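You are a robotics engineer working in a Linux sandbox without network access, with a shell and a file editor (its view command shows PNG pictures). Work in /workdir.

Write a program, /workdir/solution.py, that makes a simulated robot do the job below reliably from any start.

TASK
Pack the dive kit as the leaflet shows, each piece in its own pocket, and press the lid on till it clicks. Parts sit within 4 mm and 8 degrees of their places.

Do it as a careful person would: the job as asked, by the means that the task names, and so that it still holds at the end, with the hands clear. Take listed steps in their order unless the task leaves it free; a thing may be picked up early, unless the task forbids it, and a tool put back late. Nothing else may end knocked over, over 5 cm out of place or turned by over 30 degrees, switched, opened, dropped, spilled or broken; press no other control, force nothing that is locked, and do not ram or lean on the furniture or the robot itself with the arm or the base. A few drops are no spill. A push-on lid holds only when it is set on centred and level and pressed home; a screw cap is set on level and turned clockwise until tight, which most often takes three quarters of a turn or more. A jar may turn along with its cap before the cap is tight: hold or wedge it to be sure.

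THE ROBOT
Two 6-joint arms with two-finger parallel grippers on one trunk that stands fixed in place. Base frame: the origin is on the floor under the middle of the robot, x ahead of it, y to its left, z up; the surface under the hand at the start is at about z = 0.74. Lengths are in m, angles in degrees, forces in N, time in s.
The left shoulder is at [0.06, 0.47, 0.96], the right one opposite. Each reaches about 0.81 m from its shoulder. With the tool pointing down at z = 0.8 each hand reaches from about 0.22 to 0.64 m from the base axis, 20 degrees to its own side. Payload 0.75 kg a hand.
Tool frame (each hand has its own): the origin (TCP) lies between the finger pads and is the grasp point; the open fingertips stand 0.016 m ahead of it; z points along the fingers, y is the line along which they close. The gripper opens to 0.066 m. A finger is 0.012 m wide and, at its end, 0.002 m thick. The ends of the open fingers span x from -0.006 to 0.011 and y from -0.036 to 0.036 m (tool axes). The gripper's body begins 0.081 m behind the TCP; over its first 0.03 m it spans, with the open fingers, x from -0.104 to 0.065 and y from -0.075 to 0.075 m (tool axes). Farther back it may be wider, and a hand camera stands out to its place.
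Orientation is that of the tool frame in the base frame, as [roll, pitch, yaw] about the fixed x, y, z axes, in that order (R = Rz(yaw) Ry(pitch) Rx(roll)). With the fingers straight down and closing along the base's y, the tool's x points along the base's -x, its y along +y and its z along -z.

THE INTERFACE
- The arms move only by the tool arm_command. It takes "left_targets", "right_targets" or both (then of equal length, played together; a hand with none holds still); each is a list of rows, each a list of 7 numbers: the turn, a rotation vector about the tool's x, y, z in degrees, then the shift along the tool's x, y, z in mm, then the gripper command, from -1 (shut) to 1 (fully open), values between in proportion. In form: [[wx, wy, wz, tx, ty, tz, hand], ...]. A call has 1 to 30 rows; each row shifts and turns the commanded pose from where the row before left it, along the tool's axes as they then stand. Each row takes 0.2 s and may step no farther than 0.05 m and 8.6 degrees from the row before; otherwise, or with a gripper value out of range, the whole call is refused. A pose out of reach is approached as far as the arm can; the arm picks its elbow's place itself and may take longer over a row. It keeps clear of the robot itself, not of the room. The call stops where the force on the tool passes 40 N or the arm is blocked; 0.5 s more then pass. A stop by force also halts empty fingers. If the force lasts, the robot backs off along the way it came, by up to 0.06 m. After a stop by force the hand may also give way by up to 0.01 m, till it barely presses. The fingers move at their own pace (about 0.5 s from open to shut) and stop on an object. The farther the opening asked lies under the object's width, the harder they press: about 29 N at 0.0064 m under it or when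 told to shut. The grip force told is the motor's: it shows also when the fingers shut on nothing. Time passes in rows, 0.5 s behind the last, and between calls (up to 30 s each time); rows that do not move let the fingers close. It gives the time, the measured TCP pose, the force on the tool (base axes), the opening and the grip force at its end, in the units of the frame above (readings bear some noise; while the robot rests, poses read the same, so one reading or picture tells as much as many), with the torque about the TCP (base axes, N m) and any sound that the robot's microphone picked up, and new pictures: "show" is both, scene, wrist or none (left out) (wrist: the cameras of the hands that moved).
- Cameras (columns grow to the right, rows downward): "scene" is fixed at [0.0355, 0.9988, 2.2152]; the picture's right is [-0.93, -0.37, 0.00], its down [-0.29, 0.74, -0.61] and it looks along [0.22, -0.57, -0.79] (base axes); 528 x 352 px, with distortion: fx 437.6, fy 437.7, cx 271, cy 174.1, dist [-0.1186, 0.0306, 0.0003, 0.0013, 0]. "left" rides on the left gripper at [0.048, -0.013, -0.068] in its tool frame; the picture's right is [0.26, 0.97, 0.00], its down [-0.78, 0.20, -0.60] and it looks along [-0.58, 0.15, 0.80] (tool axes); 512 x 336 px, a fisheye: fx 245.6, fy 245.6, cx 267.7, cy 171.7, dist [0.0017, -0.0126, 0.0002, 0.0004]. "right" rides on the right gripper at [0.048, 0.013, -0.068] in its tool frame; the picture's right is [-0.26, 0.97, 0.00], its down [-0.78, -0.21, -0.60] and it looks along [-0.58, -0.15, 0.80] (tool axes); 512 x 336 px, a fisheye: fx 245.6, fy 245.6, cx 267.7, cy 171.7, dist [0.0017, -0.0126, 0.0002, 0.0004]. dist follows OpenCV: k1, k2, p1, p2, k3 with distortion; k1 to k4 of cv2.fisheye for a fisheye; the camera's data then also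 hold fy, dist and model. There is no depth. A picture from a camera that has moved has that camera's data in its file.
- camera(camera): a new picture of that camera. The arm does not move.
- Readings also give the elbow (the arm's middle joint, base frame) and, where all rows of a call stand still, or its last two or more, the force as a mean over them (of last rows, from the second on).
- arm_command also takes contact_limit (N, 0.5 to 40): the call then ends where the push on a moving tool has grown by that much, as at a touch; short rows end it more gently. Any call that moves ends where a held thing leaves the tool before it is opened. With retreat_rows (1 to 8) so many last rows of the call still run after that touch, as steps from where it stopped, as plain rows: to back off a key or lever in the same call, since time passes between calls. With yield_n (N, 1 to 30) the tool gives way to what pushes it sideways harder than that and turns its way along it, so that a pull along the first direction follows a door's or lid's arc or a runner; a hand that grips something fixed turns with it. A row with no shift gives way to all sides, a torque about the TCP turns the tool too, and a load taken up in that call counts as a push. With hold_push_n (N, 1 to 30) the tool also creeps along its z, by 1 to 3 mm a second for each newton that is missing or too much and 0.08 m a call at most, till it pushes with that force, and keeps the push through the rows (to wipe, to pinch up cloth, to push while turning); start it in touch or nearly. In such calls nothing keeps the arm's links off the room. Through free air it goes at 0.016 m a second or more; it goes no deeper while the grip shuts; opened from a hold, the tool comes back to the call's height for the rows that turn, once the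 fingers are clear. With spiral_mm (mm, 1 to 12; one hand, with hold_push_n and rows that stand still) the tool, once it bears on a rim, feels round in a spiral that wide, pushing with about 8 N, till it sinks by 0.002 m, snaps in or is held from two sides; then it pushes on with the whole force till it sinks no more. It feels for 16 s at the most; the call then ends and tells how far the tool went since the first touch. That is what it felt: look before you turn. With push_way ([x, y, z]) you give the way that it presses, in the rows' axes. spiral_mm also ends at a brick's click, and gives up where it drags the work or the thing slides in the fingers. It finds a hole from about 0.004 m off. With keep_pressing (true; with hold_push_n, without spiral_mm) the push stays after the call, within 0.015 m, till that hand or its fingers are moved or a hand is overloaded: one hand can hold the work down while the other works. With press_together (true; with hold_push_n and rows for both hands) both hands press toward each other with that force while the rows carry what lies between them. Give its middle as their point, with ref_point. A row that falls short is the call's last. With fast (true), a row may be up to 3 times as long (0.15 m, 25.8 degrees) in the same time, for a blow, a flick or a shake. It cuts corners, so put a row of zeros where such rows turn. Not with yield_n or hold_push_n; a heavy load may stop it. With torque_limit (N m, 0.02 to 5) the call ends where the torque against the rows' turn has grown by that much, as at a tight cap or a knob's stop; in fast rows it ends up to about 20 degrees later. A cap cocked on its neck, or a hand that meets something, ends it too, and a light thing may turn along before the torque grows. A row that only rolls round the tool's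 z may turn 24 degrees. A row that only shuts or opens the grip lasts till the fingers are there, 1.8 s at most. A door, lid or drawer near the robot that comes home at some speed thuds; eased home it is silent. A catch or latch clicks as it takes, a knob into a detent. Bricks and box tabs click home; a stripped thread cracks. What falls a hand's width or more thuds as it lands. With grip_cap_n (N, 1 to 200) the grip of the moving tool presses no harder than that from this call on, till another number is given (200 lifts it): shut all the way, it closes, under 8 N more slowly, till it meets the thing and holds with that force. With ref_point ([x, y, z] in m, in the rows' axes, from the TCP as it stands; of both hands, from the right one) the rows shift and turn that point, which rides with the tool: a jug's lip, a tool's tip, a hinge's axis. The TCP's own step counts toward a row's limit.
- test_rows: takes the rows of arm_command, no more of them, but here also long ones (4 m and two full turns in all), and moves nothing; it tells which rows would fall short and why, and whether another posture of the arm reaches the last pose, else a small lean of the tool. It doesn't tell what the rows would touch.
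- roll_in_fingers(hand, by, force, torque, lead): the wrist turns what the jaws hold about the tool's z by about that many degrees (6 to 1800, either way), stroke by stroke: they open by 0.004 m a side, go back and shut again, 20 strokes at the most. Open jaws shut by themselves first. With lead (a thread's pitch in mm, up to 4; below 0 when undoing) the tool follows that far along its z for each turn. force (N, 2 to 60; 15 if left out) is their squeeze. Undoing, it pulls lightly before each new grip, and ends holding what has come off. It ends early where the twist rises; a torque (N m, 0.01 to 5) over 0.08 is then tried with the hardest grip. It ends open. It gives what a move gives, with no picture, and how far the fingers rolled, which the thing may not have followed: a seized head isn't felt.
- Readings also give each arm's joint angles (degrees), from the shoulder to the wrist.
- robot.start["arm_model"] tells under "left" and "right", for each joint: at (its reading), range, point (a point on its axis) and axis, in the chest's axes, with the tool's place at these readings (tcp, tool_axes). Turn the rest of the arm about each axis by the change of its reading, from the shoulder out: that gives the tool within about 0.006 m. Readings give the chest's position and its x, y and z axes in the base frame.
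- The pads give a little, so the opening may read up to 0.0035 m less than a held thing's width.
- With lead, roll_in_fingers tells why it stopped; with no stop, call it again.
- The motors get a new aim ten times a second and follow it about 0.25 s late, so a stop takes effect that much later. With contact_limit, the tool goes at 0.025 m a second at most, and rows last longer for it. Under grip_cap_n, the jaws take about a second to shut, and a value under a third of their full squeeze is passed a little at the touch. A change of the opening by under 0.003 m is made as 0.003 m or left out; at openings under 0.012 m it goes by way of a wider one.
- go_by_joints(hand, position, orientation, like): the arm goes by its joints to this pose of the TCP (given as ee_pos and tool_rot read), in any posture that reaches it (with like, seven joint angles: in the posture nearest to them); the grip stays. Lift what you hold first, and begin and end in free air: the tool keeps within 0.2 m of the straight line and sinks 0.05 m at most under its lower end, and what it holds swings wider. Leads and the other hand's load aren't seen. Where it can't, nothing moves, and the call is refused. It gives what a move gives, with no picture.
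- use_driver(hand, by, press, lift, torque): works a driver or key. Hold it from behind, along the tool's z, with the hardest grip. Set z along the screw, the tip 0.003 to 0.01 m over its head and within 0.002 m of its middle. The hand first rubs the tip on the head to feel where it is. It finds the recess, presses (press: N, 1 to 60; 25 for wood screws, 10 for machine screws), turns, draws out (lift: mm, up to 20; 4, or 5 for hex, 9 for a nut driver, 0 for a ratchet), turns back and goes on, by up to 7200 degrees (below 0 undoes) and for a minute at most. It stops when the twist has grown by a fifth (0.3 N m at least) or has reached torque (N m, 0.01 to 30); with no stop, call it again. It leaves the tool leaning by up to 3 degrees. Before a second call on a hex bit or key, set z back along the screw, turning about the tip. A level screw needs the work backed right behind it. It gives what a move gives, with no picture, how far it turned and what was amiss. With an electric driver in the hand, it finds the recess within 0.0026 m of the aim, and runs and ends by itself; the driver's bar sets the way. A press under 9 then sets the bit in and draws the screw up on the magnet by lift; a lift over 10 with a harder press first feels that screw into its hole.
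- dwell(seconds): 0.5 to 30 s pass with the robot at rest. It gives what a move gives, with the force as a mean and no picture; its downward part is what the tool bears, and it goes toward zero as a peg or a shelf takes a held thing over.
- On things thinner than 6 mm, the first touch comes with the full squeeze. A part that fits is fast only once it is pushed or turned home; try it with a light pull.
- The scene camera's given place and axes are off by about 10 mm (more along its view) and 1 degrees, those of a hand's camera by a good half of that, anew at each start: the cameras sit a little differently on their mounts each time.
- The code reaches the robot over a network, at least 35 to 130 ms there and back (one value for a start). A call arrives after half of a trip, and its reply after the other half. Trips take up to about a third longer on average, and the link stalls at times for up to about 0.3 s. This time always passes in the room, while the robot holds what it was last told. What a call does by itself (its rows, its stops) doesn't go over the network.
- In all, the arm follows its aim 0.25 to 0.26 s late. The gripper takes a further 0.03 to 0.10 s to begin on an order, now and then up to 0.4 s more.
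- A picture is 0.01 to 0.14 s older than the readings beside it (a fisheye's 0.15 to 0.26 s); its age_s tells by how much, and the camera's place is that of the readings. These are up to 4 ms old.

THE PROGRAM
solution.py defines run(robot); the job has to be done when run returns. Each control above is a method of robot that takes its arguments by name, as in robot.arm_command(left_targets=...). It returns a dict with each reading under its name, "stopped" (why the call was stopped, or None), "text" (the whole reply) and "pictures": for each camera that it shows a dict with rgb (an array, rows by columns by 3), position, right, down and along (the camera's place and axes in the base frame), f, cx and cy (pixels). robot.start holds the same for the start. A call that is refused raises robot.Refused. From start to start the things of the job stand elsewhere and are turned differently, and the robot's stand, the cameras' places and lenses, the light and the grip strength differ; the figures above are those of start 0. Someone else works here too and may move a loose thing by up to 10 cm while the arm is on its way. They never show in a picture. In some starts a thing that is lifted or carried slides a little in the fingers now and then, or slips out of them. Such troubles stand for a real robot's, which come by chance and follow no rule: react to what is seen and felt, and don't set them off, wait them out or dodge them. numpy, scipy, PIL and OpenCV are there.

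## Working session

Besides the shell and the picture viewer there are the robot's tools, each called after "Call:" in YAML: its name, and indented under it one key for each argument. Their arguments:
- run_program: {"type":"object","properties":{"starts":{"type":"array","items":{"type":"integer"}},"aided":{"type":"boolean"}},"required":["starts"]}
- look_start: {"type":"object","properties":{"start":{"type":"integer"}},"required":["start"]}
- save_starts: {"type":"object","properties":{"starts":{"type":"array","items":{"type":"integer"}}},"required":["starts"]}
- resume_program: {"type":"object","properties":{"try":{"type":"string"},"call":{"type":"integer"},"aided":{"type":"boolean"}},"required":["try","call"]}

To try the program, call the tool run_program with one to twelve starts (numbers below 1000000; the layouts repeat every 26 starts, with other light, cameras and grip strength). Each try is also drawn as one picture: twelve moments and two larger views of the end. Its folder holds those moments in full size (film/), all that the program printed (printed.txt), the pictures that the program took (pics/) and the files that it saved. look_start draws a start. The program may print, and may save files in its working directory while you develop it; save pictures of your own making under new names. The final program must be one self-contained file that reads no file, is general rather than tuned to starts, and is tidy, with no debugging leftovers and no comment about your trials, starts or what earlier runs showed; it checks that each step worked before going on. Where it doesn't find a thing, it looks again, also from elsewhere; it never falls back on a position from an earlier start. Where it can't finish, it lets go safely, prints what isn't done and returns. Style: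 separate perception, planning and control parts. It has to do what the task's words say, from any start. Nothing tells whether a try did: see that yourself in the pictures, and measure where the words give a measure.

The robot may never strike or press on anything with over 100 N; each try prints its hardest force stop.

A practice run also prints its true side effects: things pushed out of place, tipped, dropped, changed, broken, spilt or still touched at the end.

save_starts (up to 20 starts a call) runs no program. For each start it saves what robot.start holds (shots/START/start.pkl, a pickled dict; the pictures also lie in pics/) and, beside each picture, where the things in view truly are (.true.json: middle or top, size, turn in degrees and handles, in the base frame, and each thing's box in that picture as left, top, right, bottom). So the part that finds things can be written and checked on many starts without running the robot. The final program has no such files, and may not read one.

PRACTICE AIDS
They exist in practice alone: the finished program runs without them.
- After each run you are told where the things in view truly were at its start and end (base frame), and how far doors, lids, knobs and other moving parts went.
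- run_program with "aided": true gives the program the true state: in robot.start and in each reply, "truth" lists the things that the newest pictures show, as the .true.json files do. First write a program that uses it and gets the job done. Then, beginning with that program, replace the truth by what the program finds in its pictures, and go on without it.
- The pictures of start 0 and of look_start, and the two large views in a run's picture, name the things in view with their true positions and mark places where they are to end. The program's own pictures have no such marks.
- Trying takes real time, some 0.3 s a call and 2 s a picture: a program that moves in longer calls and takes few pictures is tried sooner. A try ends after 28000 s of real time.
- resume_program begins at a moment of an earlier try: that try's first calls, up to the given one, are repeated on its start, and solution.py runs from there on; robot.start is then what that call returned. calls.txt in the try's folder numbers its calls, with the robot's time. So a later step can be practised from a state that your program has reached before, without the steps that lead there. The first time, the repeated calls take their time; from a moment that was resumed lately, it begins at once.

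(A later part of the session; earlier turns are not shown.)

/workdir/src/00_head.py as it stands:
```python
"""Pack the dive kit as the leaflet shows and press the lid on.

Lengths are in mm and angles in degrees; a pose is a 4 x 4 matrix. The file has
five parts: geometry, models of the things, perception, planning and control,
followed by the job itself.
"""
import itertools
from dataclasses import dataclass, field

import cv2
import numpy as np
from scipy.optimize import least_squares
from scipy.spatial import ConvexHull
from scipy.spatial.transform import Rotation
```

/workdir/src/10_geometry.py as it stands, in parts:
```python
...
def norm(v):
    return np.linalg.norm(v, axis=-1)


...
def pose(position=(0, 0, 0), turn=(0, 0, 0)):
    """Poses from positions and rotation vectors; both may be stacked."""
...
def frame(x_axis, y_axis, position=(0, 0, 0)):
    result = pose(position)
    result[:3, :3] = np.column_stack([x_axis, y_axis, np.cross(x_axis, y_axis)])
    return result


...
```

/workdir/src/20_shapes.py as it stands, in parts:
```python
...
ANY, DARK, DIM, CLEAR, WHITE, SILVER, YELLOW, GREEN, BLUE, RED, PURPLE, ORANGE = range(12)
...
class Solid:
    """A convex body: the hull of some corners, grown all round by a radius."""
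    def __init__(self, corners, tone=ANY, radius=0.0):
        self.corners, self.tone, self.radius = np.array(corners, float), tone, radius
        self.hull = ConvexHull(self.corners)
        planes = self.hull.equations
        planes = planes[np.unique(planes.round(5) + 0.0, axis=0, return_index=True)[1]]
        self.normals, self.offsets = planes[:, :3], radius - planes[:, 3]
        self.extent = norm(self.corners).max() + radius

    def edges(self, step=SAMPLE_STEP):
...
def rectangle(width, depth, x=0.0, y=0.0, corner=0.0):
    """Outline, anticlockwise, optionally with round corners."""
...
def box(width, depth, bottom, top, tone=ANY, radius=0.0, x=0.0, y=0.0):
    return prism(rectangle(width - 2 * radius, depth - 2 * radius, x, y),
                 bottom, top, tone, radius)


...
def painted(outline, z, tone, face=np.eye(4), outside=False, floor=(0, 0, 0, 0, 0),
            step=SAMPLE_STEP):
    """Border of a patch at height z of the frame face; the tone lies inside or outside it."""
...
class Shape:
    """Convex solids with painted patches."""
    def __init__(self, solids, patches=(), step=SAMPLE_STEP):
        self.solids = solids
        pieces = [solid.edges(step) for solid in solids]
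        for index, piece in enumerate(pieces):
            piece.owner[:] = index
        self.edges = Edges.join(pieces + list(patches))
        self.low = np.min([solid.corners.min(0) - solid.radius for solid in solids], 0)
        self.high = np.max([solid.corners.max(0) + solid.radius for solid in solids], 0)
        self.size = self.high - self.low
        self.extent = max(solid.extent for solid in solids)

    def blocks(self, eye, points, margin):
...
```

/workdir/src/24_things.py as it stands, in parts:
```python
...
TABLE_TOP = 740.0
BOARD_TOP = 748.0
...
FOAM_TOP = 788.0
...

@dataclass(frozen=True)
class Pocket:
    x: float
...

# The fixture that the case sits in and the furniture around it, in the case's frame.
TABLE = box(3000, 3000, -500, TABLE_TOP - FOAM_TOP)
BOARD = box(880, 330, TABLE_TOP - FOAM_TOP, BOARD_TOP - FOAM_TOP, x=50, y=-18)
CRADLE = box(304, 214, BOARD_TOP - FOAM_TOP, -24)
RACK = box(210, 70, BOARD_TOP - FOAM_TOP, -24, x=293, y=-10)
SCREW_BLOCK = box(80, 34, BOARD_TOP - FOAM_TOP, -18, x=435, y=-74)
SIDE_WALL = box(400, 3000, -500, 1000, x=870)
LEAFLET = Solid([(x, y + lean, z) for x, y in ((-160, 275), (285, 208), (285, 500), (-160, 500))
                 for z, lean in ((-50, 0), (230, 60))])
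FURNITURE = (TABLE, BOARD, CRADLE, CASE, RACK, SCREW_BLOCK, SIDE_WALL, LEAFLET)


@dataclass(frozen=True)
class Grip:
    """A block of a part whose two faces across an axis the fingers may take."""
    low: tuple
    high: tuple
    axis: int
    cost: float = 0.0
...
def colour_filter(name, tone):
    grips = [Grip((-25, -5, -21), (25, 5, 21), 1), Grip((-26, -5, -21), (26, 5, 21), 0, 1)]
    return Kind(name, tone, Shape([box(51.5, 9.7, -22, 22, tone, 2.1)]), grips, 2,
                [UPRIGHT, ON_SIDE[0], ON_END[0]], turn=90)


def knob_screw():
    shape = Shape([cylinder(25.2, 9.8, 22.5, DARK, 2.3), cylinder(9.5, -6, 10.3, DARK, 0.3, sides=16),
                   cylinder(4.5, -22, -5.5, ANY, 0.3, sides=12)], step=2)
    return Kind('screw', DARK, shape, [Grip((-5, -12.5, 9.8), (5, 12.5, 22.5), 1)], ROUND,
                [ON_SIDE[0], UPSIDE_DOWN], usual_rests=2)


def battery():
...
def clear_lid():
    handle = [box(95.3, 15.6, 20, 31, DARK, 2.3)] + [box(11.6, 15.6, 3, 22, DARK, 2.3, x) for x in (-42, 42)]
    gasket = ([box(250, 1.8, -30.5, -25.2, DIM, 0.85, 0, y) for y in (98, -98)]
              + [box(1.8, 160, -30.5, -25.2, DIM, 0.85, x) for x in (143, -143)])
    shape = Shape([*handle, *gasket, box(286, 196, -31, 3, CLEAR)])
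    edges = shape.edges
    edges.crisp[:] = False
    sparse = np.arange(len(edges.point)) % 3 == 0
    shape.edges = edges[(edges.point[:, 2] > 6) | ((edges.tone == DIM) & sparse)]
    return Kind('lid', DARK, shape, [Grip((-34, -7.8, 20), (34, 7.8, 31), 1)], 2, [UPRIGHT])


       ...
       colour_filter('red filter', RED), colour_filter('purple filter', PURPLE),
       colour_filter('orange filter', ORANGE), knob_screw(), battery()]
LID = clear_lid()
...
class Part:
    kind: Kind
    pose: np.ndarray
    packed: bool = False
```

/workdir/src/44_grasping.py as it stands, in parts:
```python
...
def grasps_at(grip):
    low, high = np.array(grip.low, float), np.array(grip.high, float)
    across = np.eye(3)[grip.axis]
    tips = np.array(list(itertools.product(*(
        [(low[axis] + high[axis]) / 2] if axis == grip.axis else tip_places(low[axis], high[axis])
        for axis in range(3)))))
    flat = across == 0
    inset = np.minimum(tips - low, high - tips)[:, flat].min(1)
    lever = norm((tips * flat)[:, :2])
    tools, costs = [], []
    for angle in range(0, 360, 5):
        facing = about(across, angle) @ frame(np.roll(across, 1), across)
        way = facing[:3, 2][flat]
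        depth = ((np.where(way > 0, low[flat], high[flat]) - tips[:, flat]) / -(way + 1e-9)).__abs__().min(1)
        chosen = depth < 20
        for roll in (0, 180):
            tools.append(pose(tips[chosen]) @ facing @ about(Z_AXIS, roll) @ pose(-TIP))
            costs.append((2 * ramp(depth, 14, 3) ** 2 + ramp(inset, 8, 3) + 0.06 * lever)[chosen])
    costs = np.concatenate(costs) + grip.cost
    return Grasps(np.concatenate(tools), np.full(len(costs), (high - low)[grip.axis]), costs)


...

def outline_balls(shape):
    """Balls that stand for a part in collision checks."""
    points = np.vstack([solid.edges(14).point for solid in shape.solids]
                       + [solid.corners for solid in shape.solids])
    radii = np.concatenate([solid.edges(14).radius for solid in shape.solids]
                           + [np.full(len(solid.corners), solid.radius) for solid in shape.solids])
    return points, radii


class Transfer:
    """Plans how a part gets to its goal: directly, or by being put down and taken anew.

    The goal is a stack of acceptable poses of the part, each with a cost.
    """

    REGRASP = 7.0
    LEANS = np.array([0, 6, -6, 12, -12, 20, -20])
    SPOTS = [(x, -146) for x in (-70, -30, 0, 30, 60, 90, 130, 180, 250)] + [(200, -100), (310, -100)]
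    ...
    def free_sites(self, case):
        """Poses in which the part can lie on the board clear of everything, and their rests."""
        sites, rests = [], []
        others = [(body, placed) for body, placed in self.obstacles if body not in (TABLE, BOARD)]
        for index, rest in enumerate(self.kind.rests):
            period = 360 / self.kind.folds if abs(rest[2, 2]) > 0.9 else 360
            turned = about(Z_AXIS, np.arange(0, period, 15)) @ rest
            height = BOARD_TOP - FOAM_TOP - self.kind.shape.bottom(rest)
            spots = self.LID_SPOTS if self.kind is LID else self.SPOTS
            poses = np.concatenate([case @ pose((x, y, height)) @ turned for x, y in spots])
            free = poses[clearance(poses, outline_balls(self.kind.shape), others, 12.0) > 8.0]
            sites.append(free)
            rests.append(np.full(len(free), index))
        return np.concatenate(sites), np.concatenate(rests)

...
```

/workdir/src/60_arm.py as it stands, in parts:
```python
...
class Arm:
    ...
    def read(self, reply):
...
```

View /workdir/view/a.png

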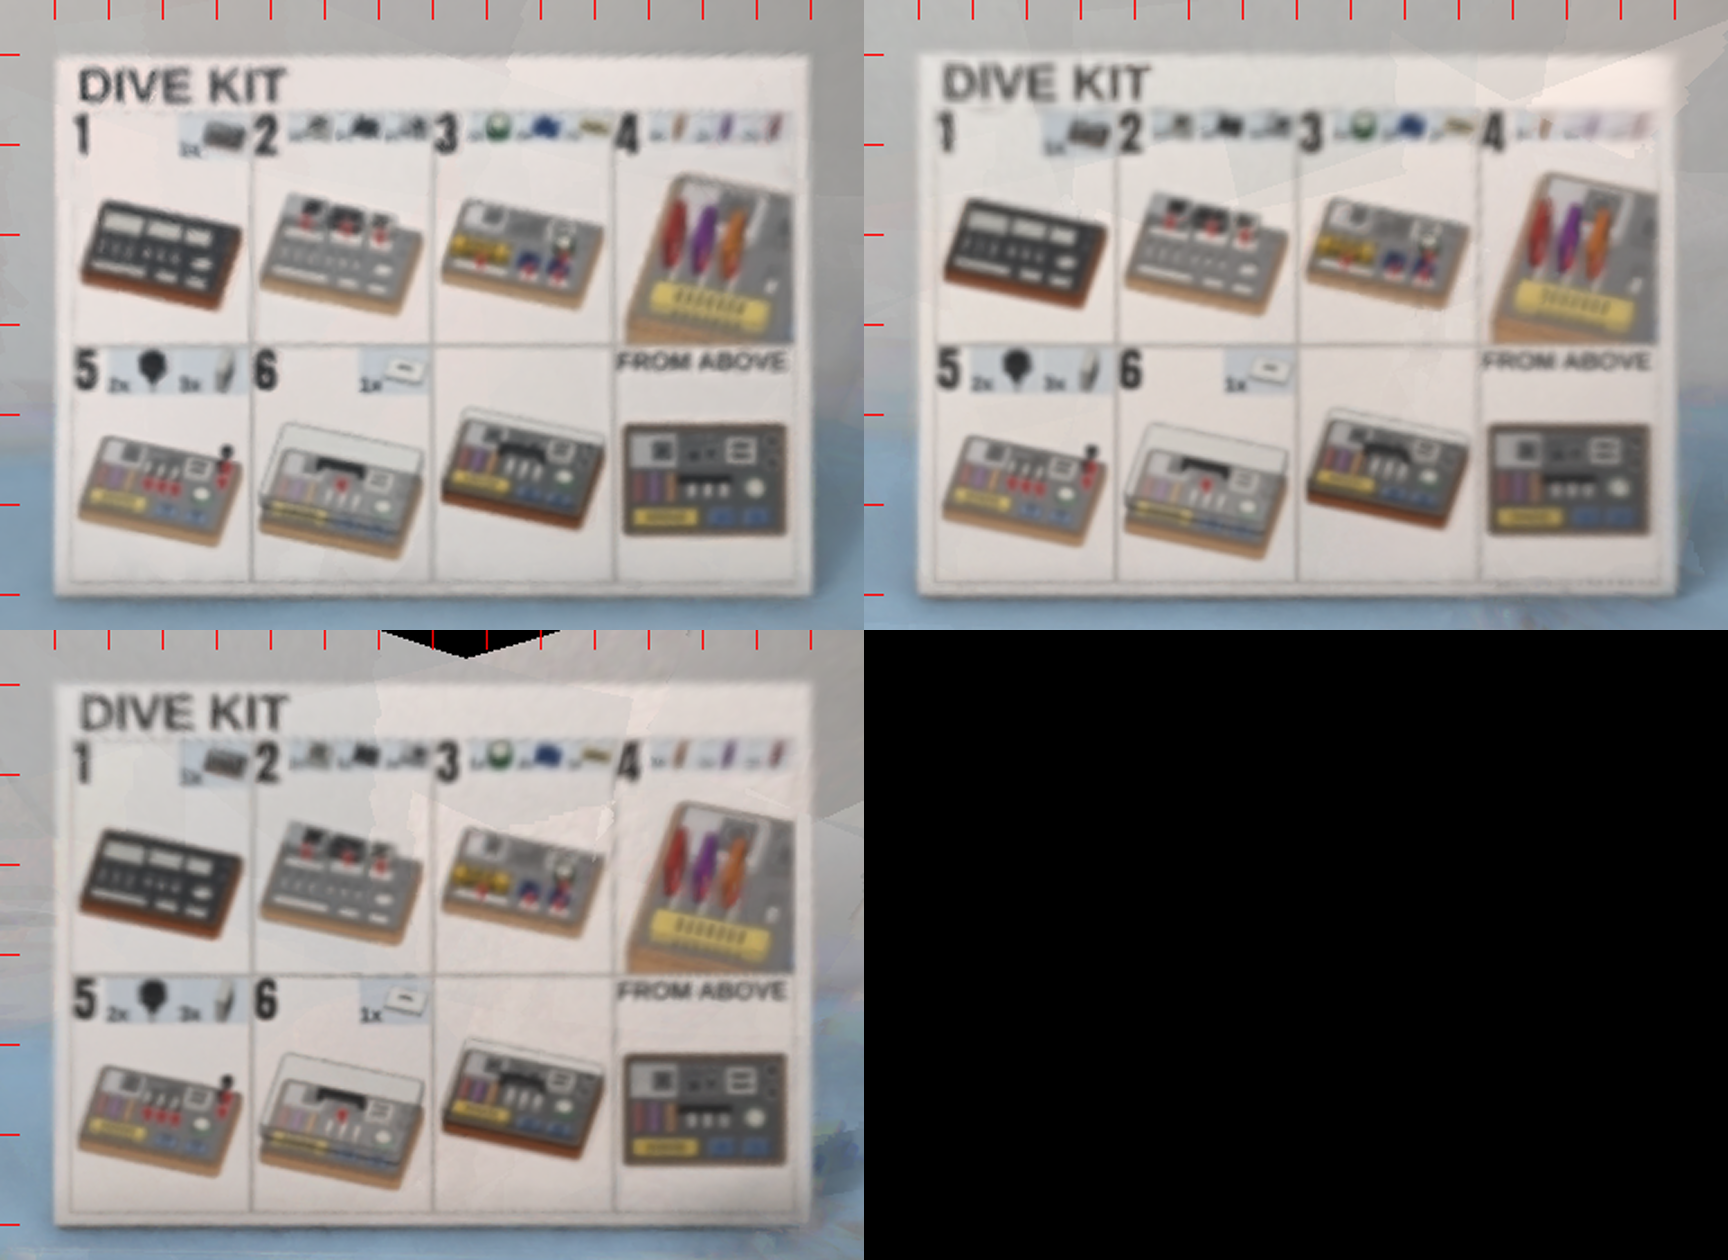

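```bash
cd /workdir; python - <<'E'
import re
p='src/24_things.py'; s=open(p).read()
a=s.index('# The fixture that the case sits in'); b=s.index('@dataclass(frozen=True)\nclass Grip')
s=s[:a]+'''# The fixture that the case sits in and the furniture around it, in the case's frame.
TABLE = box(3000, 3000, -500, TABLE_TOP - FOAM_TOP)
BOARD = box(880, 330, TABLE_TOP - FOAM_TOP, BOARD_TOP - FOAM_TOP, x=50, y=-18)
CRADLE = box(304, 214, BOARD_TOP - FOAM_TOP, -24)
RACK = box(210, 70, BOARD_TOP - FOAM_TOP, -24, x=293, y=-10)
SCREW_BLOCK = box(80, 34, BOARD_TOP - FOAM_TOP, -18, x=435, y=-74)
SIDE_WALL = box(400, 3000, -500, 1000, x=870)
SLOT_FLOOR = 752.0
TABLE_SPAN = np.array([(-570.0, -215.0), (660.0, 420.0)])

# The leaflet's stand, from the middle of its foot, and the room left for it until it is found.
LEAFLET = Shape([Solid([(x, y, z) for x in (-210, 210) for y, z in ((-2.8, 0), (150, 265), (195, 0))])])
LEAFLET.edges = painted(rectangle(420, 300, 0, 150), 0, WHITE, pose((0, 0, 5), (60, 0, 0)), step=10)
LEAFLET_ROOM = Solid([(x, y, z) for x in (-260, 330)
                      for y, z in ((135, -48), (285, 220), (520, 220), (520, -48))])


'''+s[b:]
s=s.replace("box(286, 196, -31, 3, CLEAR)","box(286, 196, -31, 7.5, CLEAR)")
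s=s.replace("(edges.point[:, 2] > 6) | ((edges.tone == DIM) & sparse)","((edges.tone == DARK) & (edges.point[:, 2] > 8)) | ((edges.tone == DIM) & sparse)")
s=s.replace("colour_filter('orange filter', ORANGE), knob_screw(), battery()]","colour_filter('orange filter', ORANGE), battery(), knob_screw()]")
s=s.replace('''    packed: bool = False
''','''    packed: bool = False
    quality: float = 1.0    # of the last fit to a picture
''')
open(p,'w').write(s)
p='src/20_shapes.py'; s=open(p).read()
s=s.replace('''        self.extent = norm(self.corners).max() + radius
''','''        self.low, self.high = self.corners.min(0) - radius, self.corners.max(0) + radius
        self.extent = norm(self.corners).max() + radius
''')
s=s.replace('''        self.low = np.min([solid.corners.min(0) - solid.radius for solid in solids], 0)
        self.high = np.max([solid.corners.max(0) + solid.radius for solid in solids], 0)
        self.size = self.high - self.low
        self.extent = max(solid.extent for solid in solids)
''','''        self.low = np.min([solid.low for solid in solids], 0)
        self.high = np.max([solid.high for solid in solids], 0)
        self.size = self.high - self.low
        self.extent = max(solid.extent for solid in solids)

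    @cached_property
    def balls(self):
        """Centres and radii of balls along the edges, which stand for the shape in collision checks."""
        centres = [np.vstack([solid.corners, solid.edges(12).point]) for solid in self.solids]
        radii = [np.full(len(some), solid.radius) for some, solid in zip(centres, self.solids)]
        return np.vstack(centres), np.concatenate(radii)
''')
open(p,'w').write(s)
p='src/00_head.py'; s=open(p).read()
s=s.replace("from dataclasses import dataclass, field\n","from dataclasses import dataclass\nfrom functools import cached_property\n")
open(p,'w').write(s)
p='src/44_grasping.py'; s=open(p).read()
a=s.index('def outline_balls'); b=s.index('class Transfer')
s=s[:a]+s[b:]
s=s.replace("outline_balls(self.kind.shape)","self.kind.shape.balls")
s=s.replace("depth = ((np.where(way > 0, low[flat], high[flat]) - tips[:, flat]) / -(way + 1e-9)).__abs__().min(1)","depth = np.abs((np.where(way > 0, low[flat], high[flat]) - tips[:, flat]) / (way + 1e-9)).min(1)")
open(p,'w').write(s)
E
grep -n "field(" src/*.py; grep -c . alltrue.txt; python - <<'E'
import re,collections
T=collections.defaultdict(list)
for l in open('/workdir/alltrue.txt'):
    m=re.match(r'\s+(.*?)\s+\[(.*?)\] yaw\s+(\S+) tilt\s+(\S+) z \[(.*?)\]',l)
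    if m: T[m[1]].append(int(m[4]))
for k,v in T.items(): print(k,sorted(collections.Counter(v).items()))
E
cat dev/plansim.py
```

```text
442
black knob screw [(72, 2), (90, 33), (91, 2), (160, 1), (180, 14)]
blue buckle [(0, 44), (15, 1), (16, 1), (17, 1), (20, 2), (23, 1), (24, 1), (30, 1)]
clear case lid [(0, 22), (2, 2), (3, 2)]
green dive light [(0, 23), (16, 1), (18, 1), (20, 1)]
kit camera [(0, 21), (7, 2), (9, 1), (11, 1), (12, 1)]
orange filter [(0, 26)]
purple filter [(0, 26)]
red filter [(0, 26)]
silver housing [(0, 22), (6, 1), (7, 1), (12, 1), (13, 1)]
twin charger [(0, 20), (9, 1), (10, 1), (11, 3), (13, 1)]
white battery [(0, 73), (90, 4)]
yellow float [(0, 26)]
slotted holder [(0, 1)]
import sys; sys.path.insert(0,'dev')
from data import *
KN={k.name:k for k in KIT+[LID]}
def kind_of(name): return [k for n,k in KN.items() if n in name and not (n=='light' and 'dive' not in name)][0]
def layout(s,rng):
    T=[]; on=False
    for l in open('/workdir/alltrue.txt'):
        if l.startswith('---'): on=int(l.split()[-1])==s; continue
        if on:
            name=l[:l.index('[')].strip(); c=np.array(eval(l[l.index('['):l.index(']')+1]))*1000; yaw=float(l.split('yaw')[1].split()[0]); tilt=float(l.split('tilt')[1].split()[0]); z=eval(l.split(' z ')[1].split('size')[0])
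            k=kind_of(name); P=pose(c,(0,0,yaw))
            if tilt>150: P=P@UPSIDE_DOWN
            elif tilt>60:
                P=P@about(X_AXIS,tilt) if k.name=='screw' or z[1]-z[0]<0.02 else P@about(Y_AXIS,tilt)
            elif tilt>0:
                d=[(abs(c[0]-x),v) for x,v in ((327,-X_AXIS),(658,X_AXIS))]+[(abs(c[1]+460),-Y_AXIS),(abs(c[1]-420),Y_AXIS)]
                red=None; T.append([k,P,tilt]); continue
            T.append([k,P,0])
    red=[P for k,P,_ in T if k.name=='red filter'][0][:3,3]; case=pose((red[0]+10,red[1]+240,FOAM_TOP),(0,0,-90)); parts=[]
    for k,P,t in T:
        if t:
            c=P[:3,3]-[red[0]-500,red[1]+210,0]; v=min([(abs(c[0]-327),-X_AXIS),(abs(c[0]-658),X_AXIS),(abs(c[1]+460),-Y_AXIS),(abs(c[1]-420),Y_AXIS)],key=lambda a:a[0])[1]
            P=nudge(P,np.r_[0,0,0,np.cross(Z_AXIS,v)*t])
        parts.append(Part(k,P))
    return case,parts
class FA:
    def __init__(s,side,rng): s.side=side; s.kinematics=Kinematics(side); s.kinematics.offsets=rng.normal(0,2,6)
def describe(arm,tool):
    q=arm.kinematics.joints(tool); return '%s t%2.0f m%2.0f'%(arm.side[0],angle_between(tool[:3,2],-Z_AXIS),arm.kinematics.margin(q))
def simulate(s,only=None):
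    rng=np.random.default_rng(s); case,parts=layout(s%26,rng); arms=[FA(h,rng) for h in ('left','right')]; legs=0; t00=time.time()
    for kind in KIT+[LID]:
        for pocket in POCKETS.get(kind.name,[None]):
            t0=time.time(); part=[p for p in parts if p.kind is kind and not p.packed][0]
            seat=case@seat_in(pocket,kind) if pocket else case@pose((0,0,26))
            if only and not any(o in kind.name for o in only): part.pose=seat; part.packed=True; continue
            OB=[(b,case) for b in FURNITURE]+[(p.kind.shape,p.pose) for p in parts if p is not part]
            G,GC=release_poses(kind,seat) if pocket else (seat@kind.twins,np.zeros(2))
            tr=Transfer(kind,G,GC,arms,case,OB); out=''; first=None
            for leg in range(5):
                c,arm,tool,w=tr.first_grasp(part.pose); first=c if first is None else first
                if arm is None: out+=' NO GRASP'; break
                g=inverse(part.pose)@tool; y=g[:3,1]; ax=np.eye(3)[np.abs(y).argmax()]*np.sign(y[np.abs(y).argmax()]) if kind.folds<ROUND else unit(y*[1,1,0]); lean=angle_between(y,ax)
                if lean>1: g=nudge(g@pose(TIP),np.r_[0,0,0,unit(np.cross(y,ax))*lean])@pose(-TIP)
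                c2,P,done=tr.next_place(arm,g,w); legs+=1
                out+=' | %s%s w%2.0f tip%s > %s %s'%(describe(arm,tool),' LEAN%d'%round(lean) if lean>1 else '',w,carry(g,TIP).round(0).astype(int),describe(arm,P@g),'drop %.0f tilt %.0f'%(kind.shape.bottom(P)-kind.shape.bottom(seat),angle_between(P[:3,2],Z_AXIS)) if done else str(carry(inverse(case),P[:3,3])[:2].round(0))+'z%.0f'%P[2,2])
                if not np.isfinite(c2): out+=' NO PLACE'; break
                part.pose=P
                if done: break
            print('%2d %-8s %4.1f %4.1fs'%(s,kind.name[:8],first,time.time()-t0),out,flush=True); part.pose=seat; part.packed=True
    print('   legs',legs,'time %.0f'%(time.time()-t00))
if __name__=='__main__':
    for s in eval(sys.argv[1]): simulate(s,sys.argv[2:])
```

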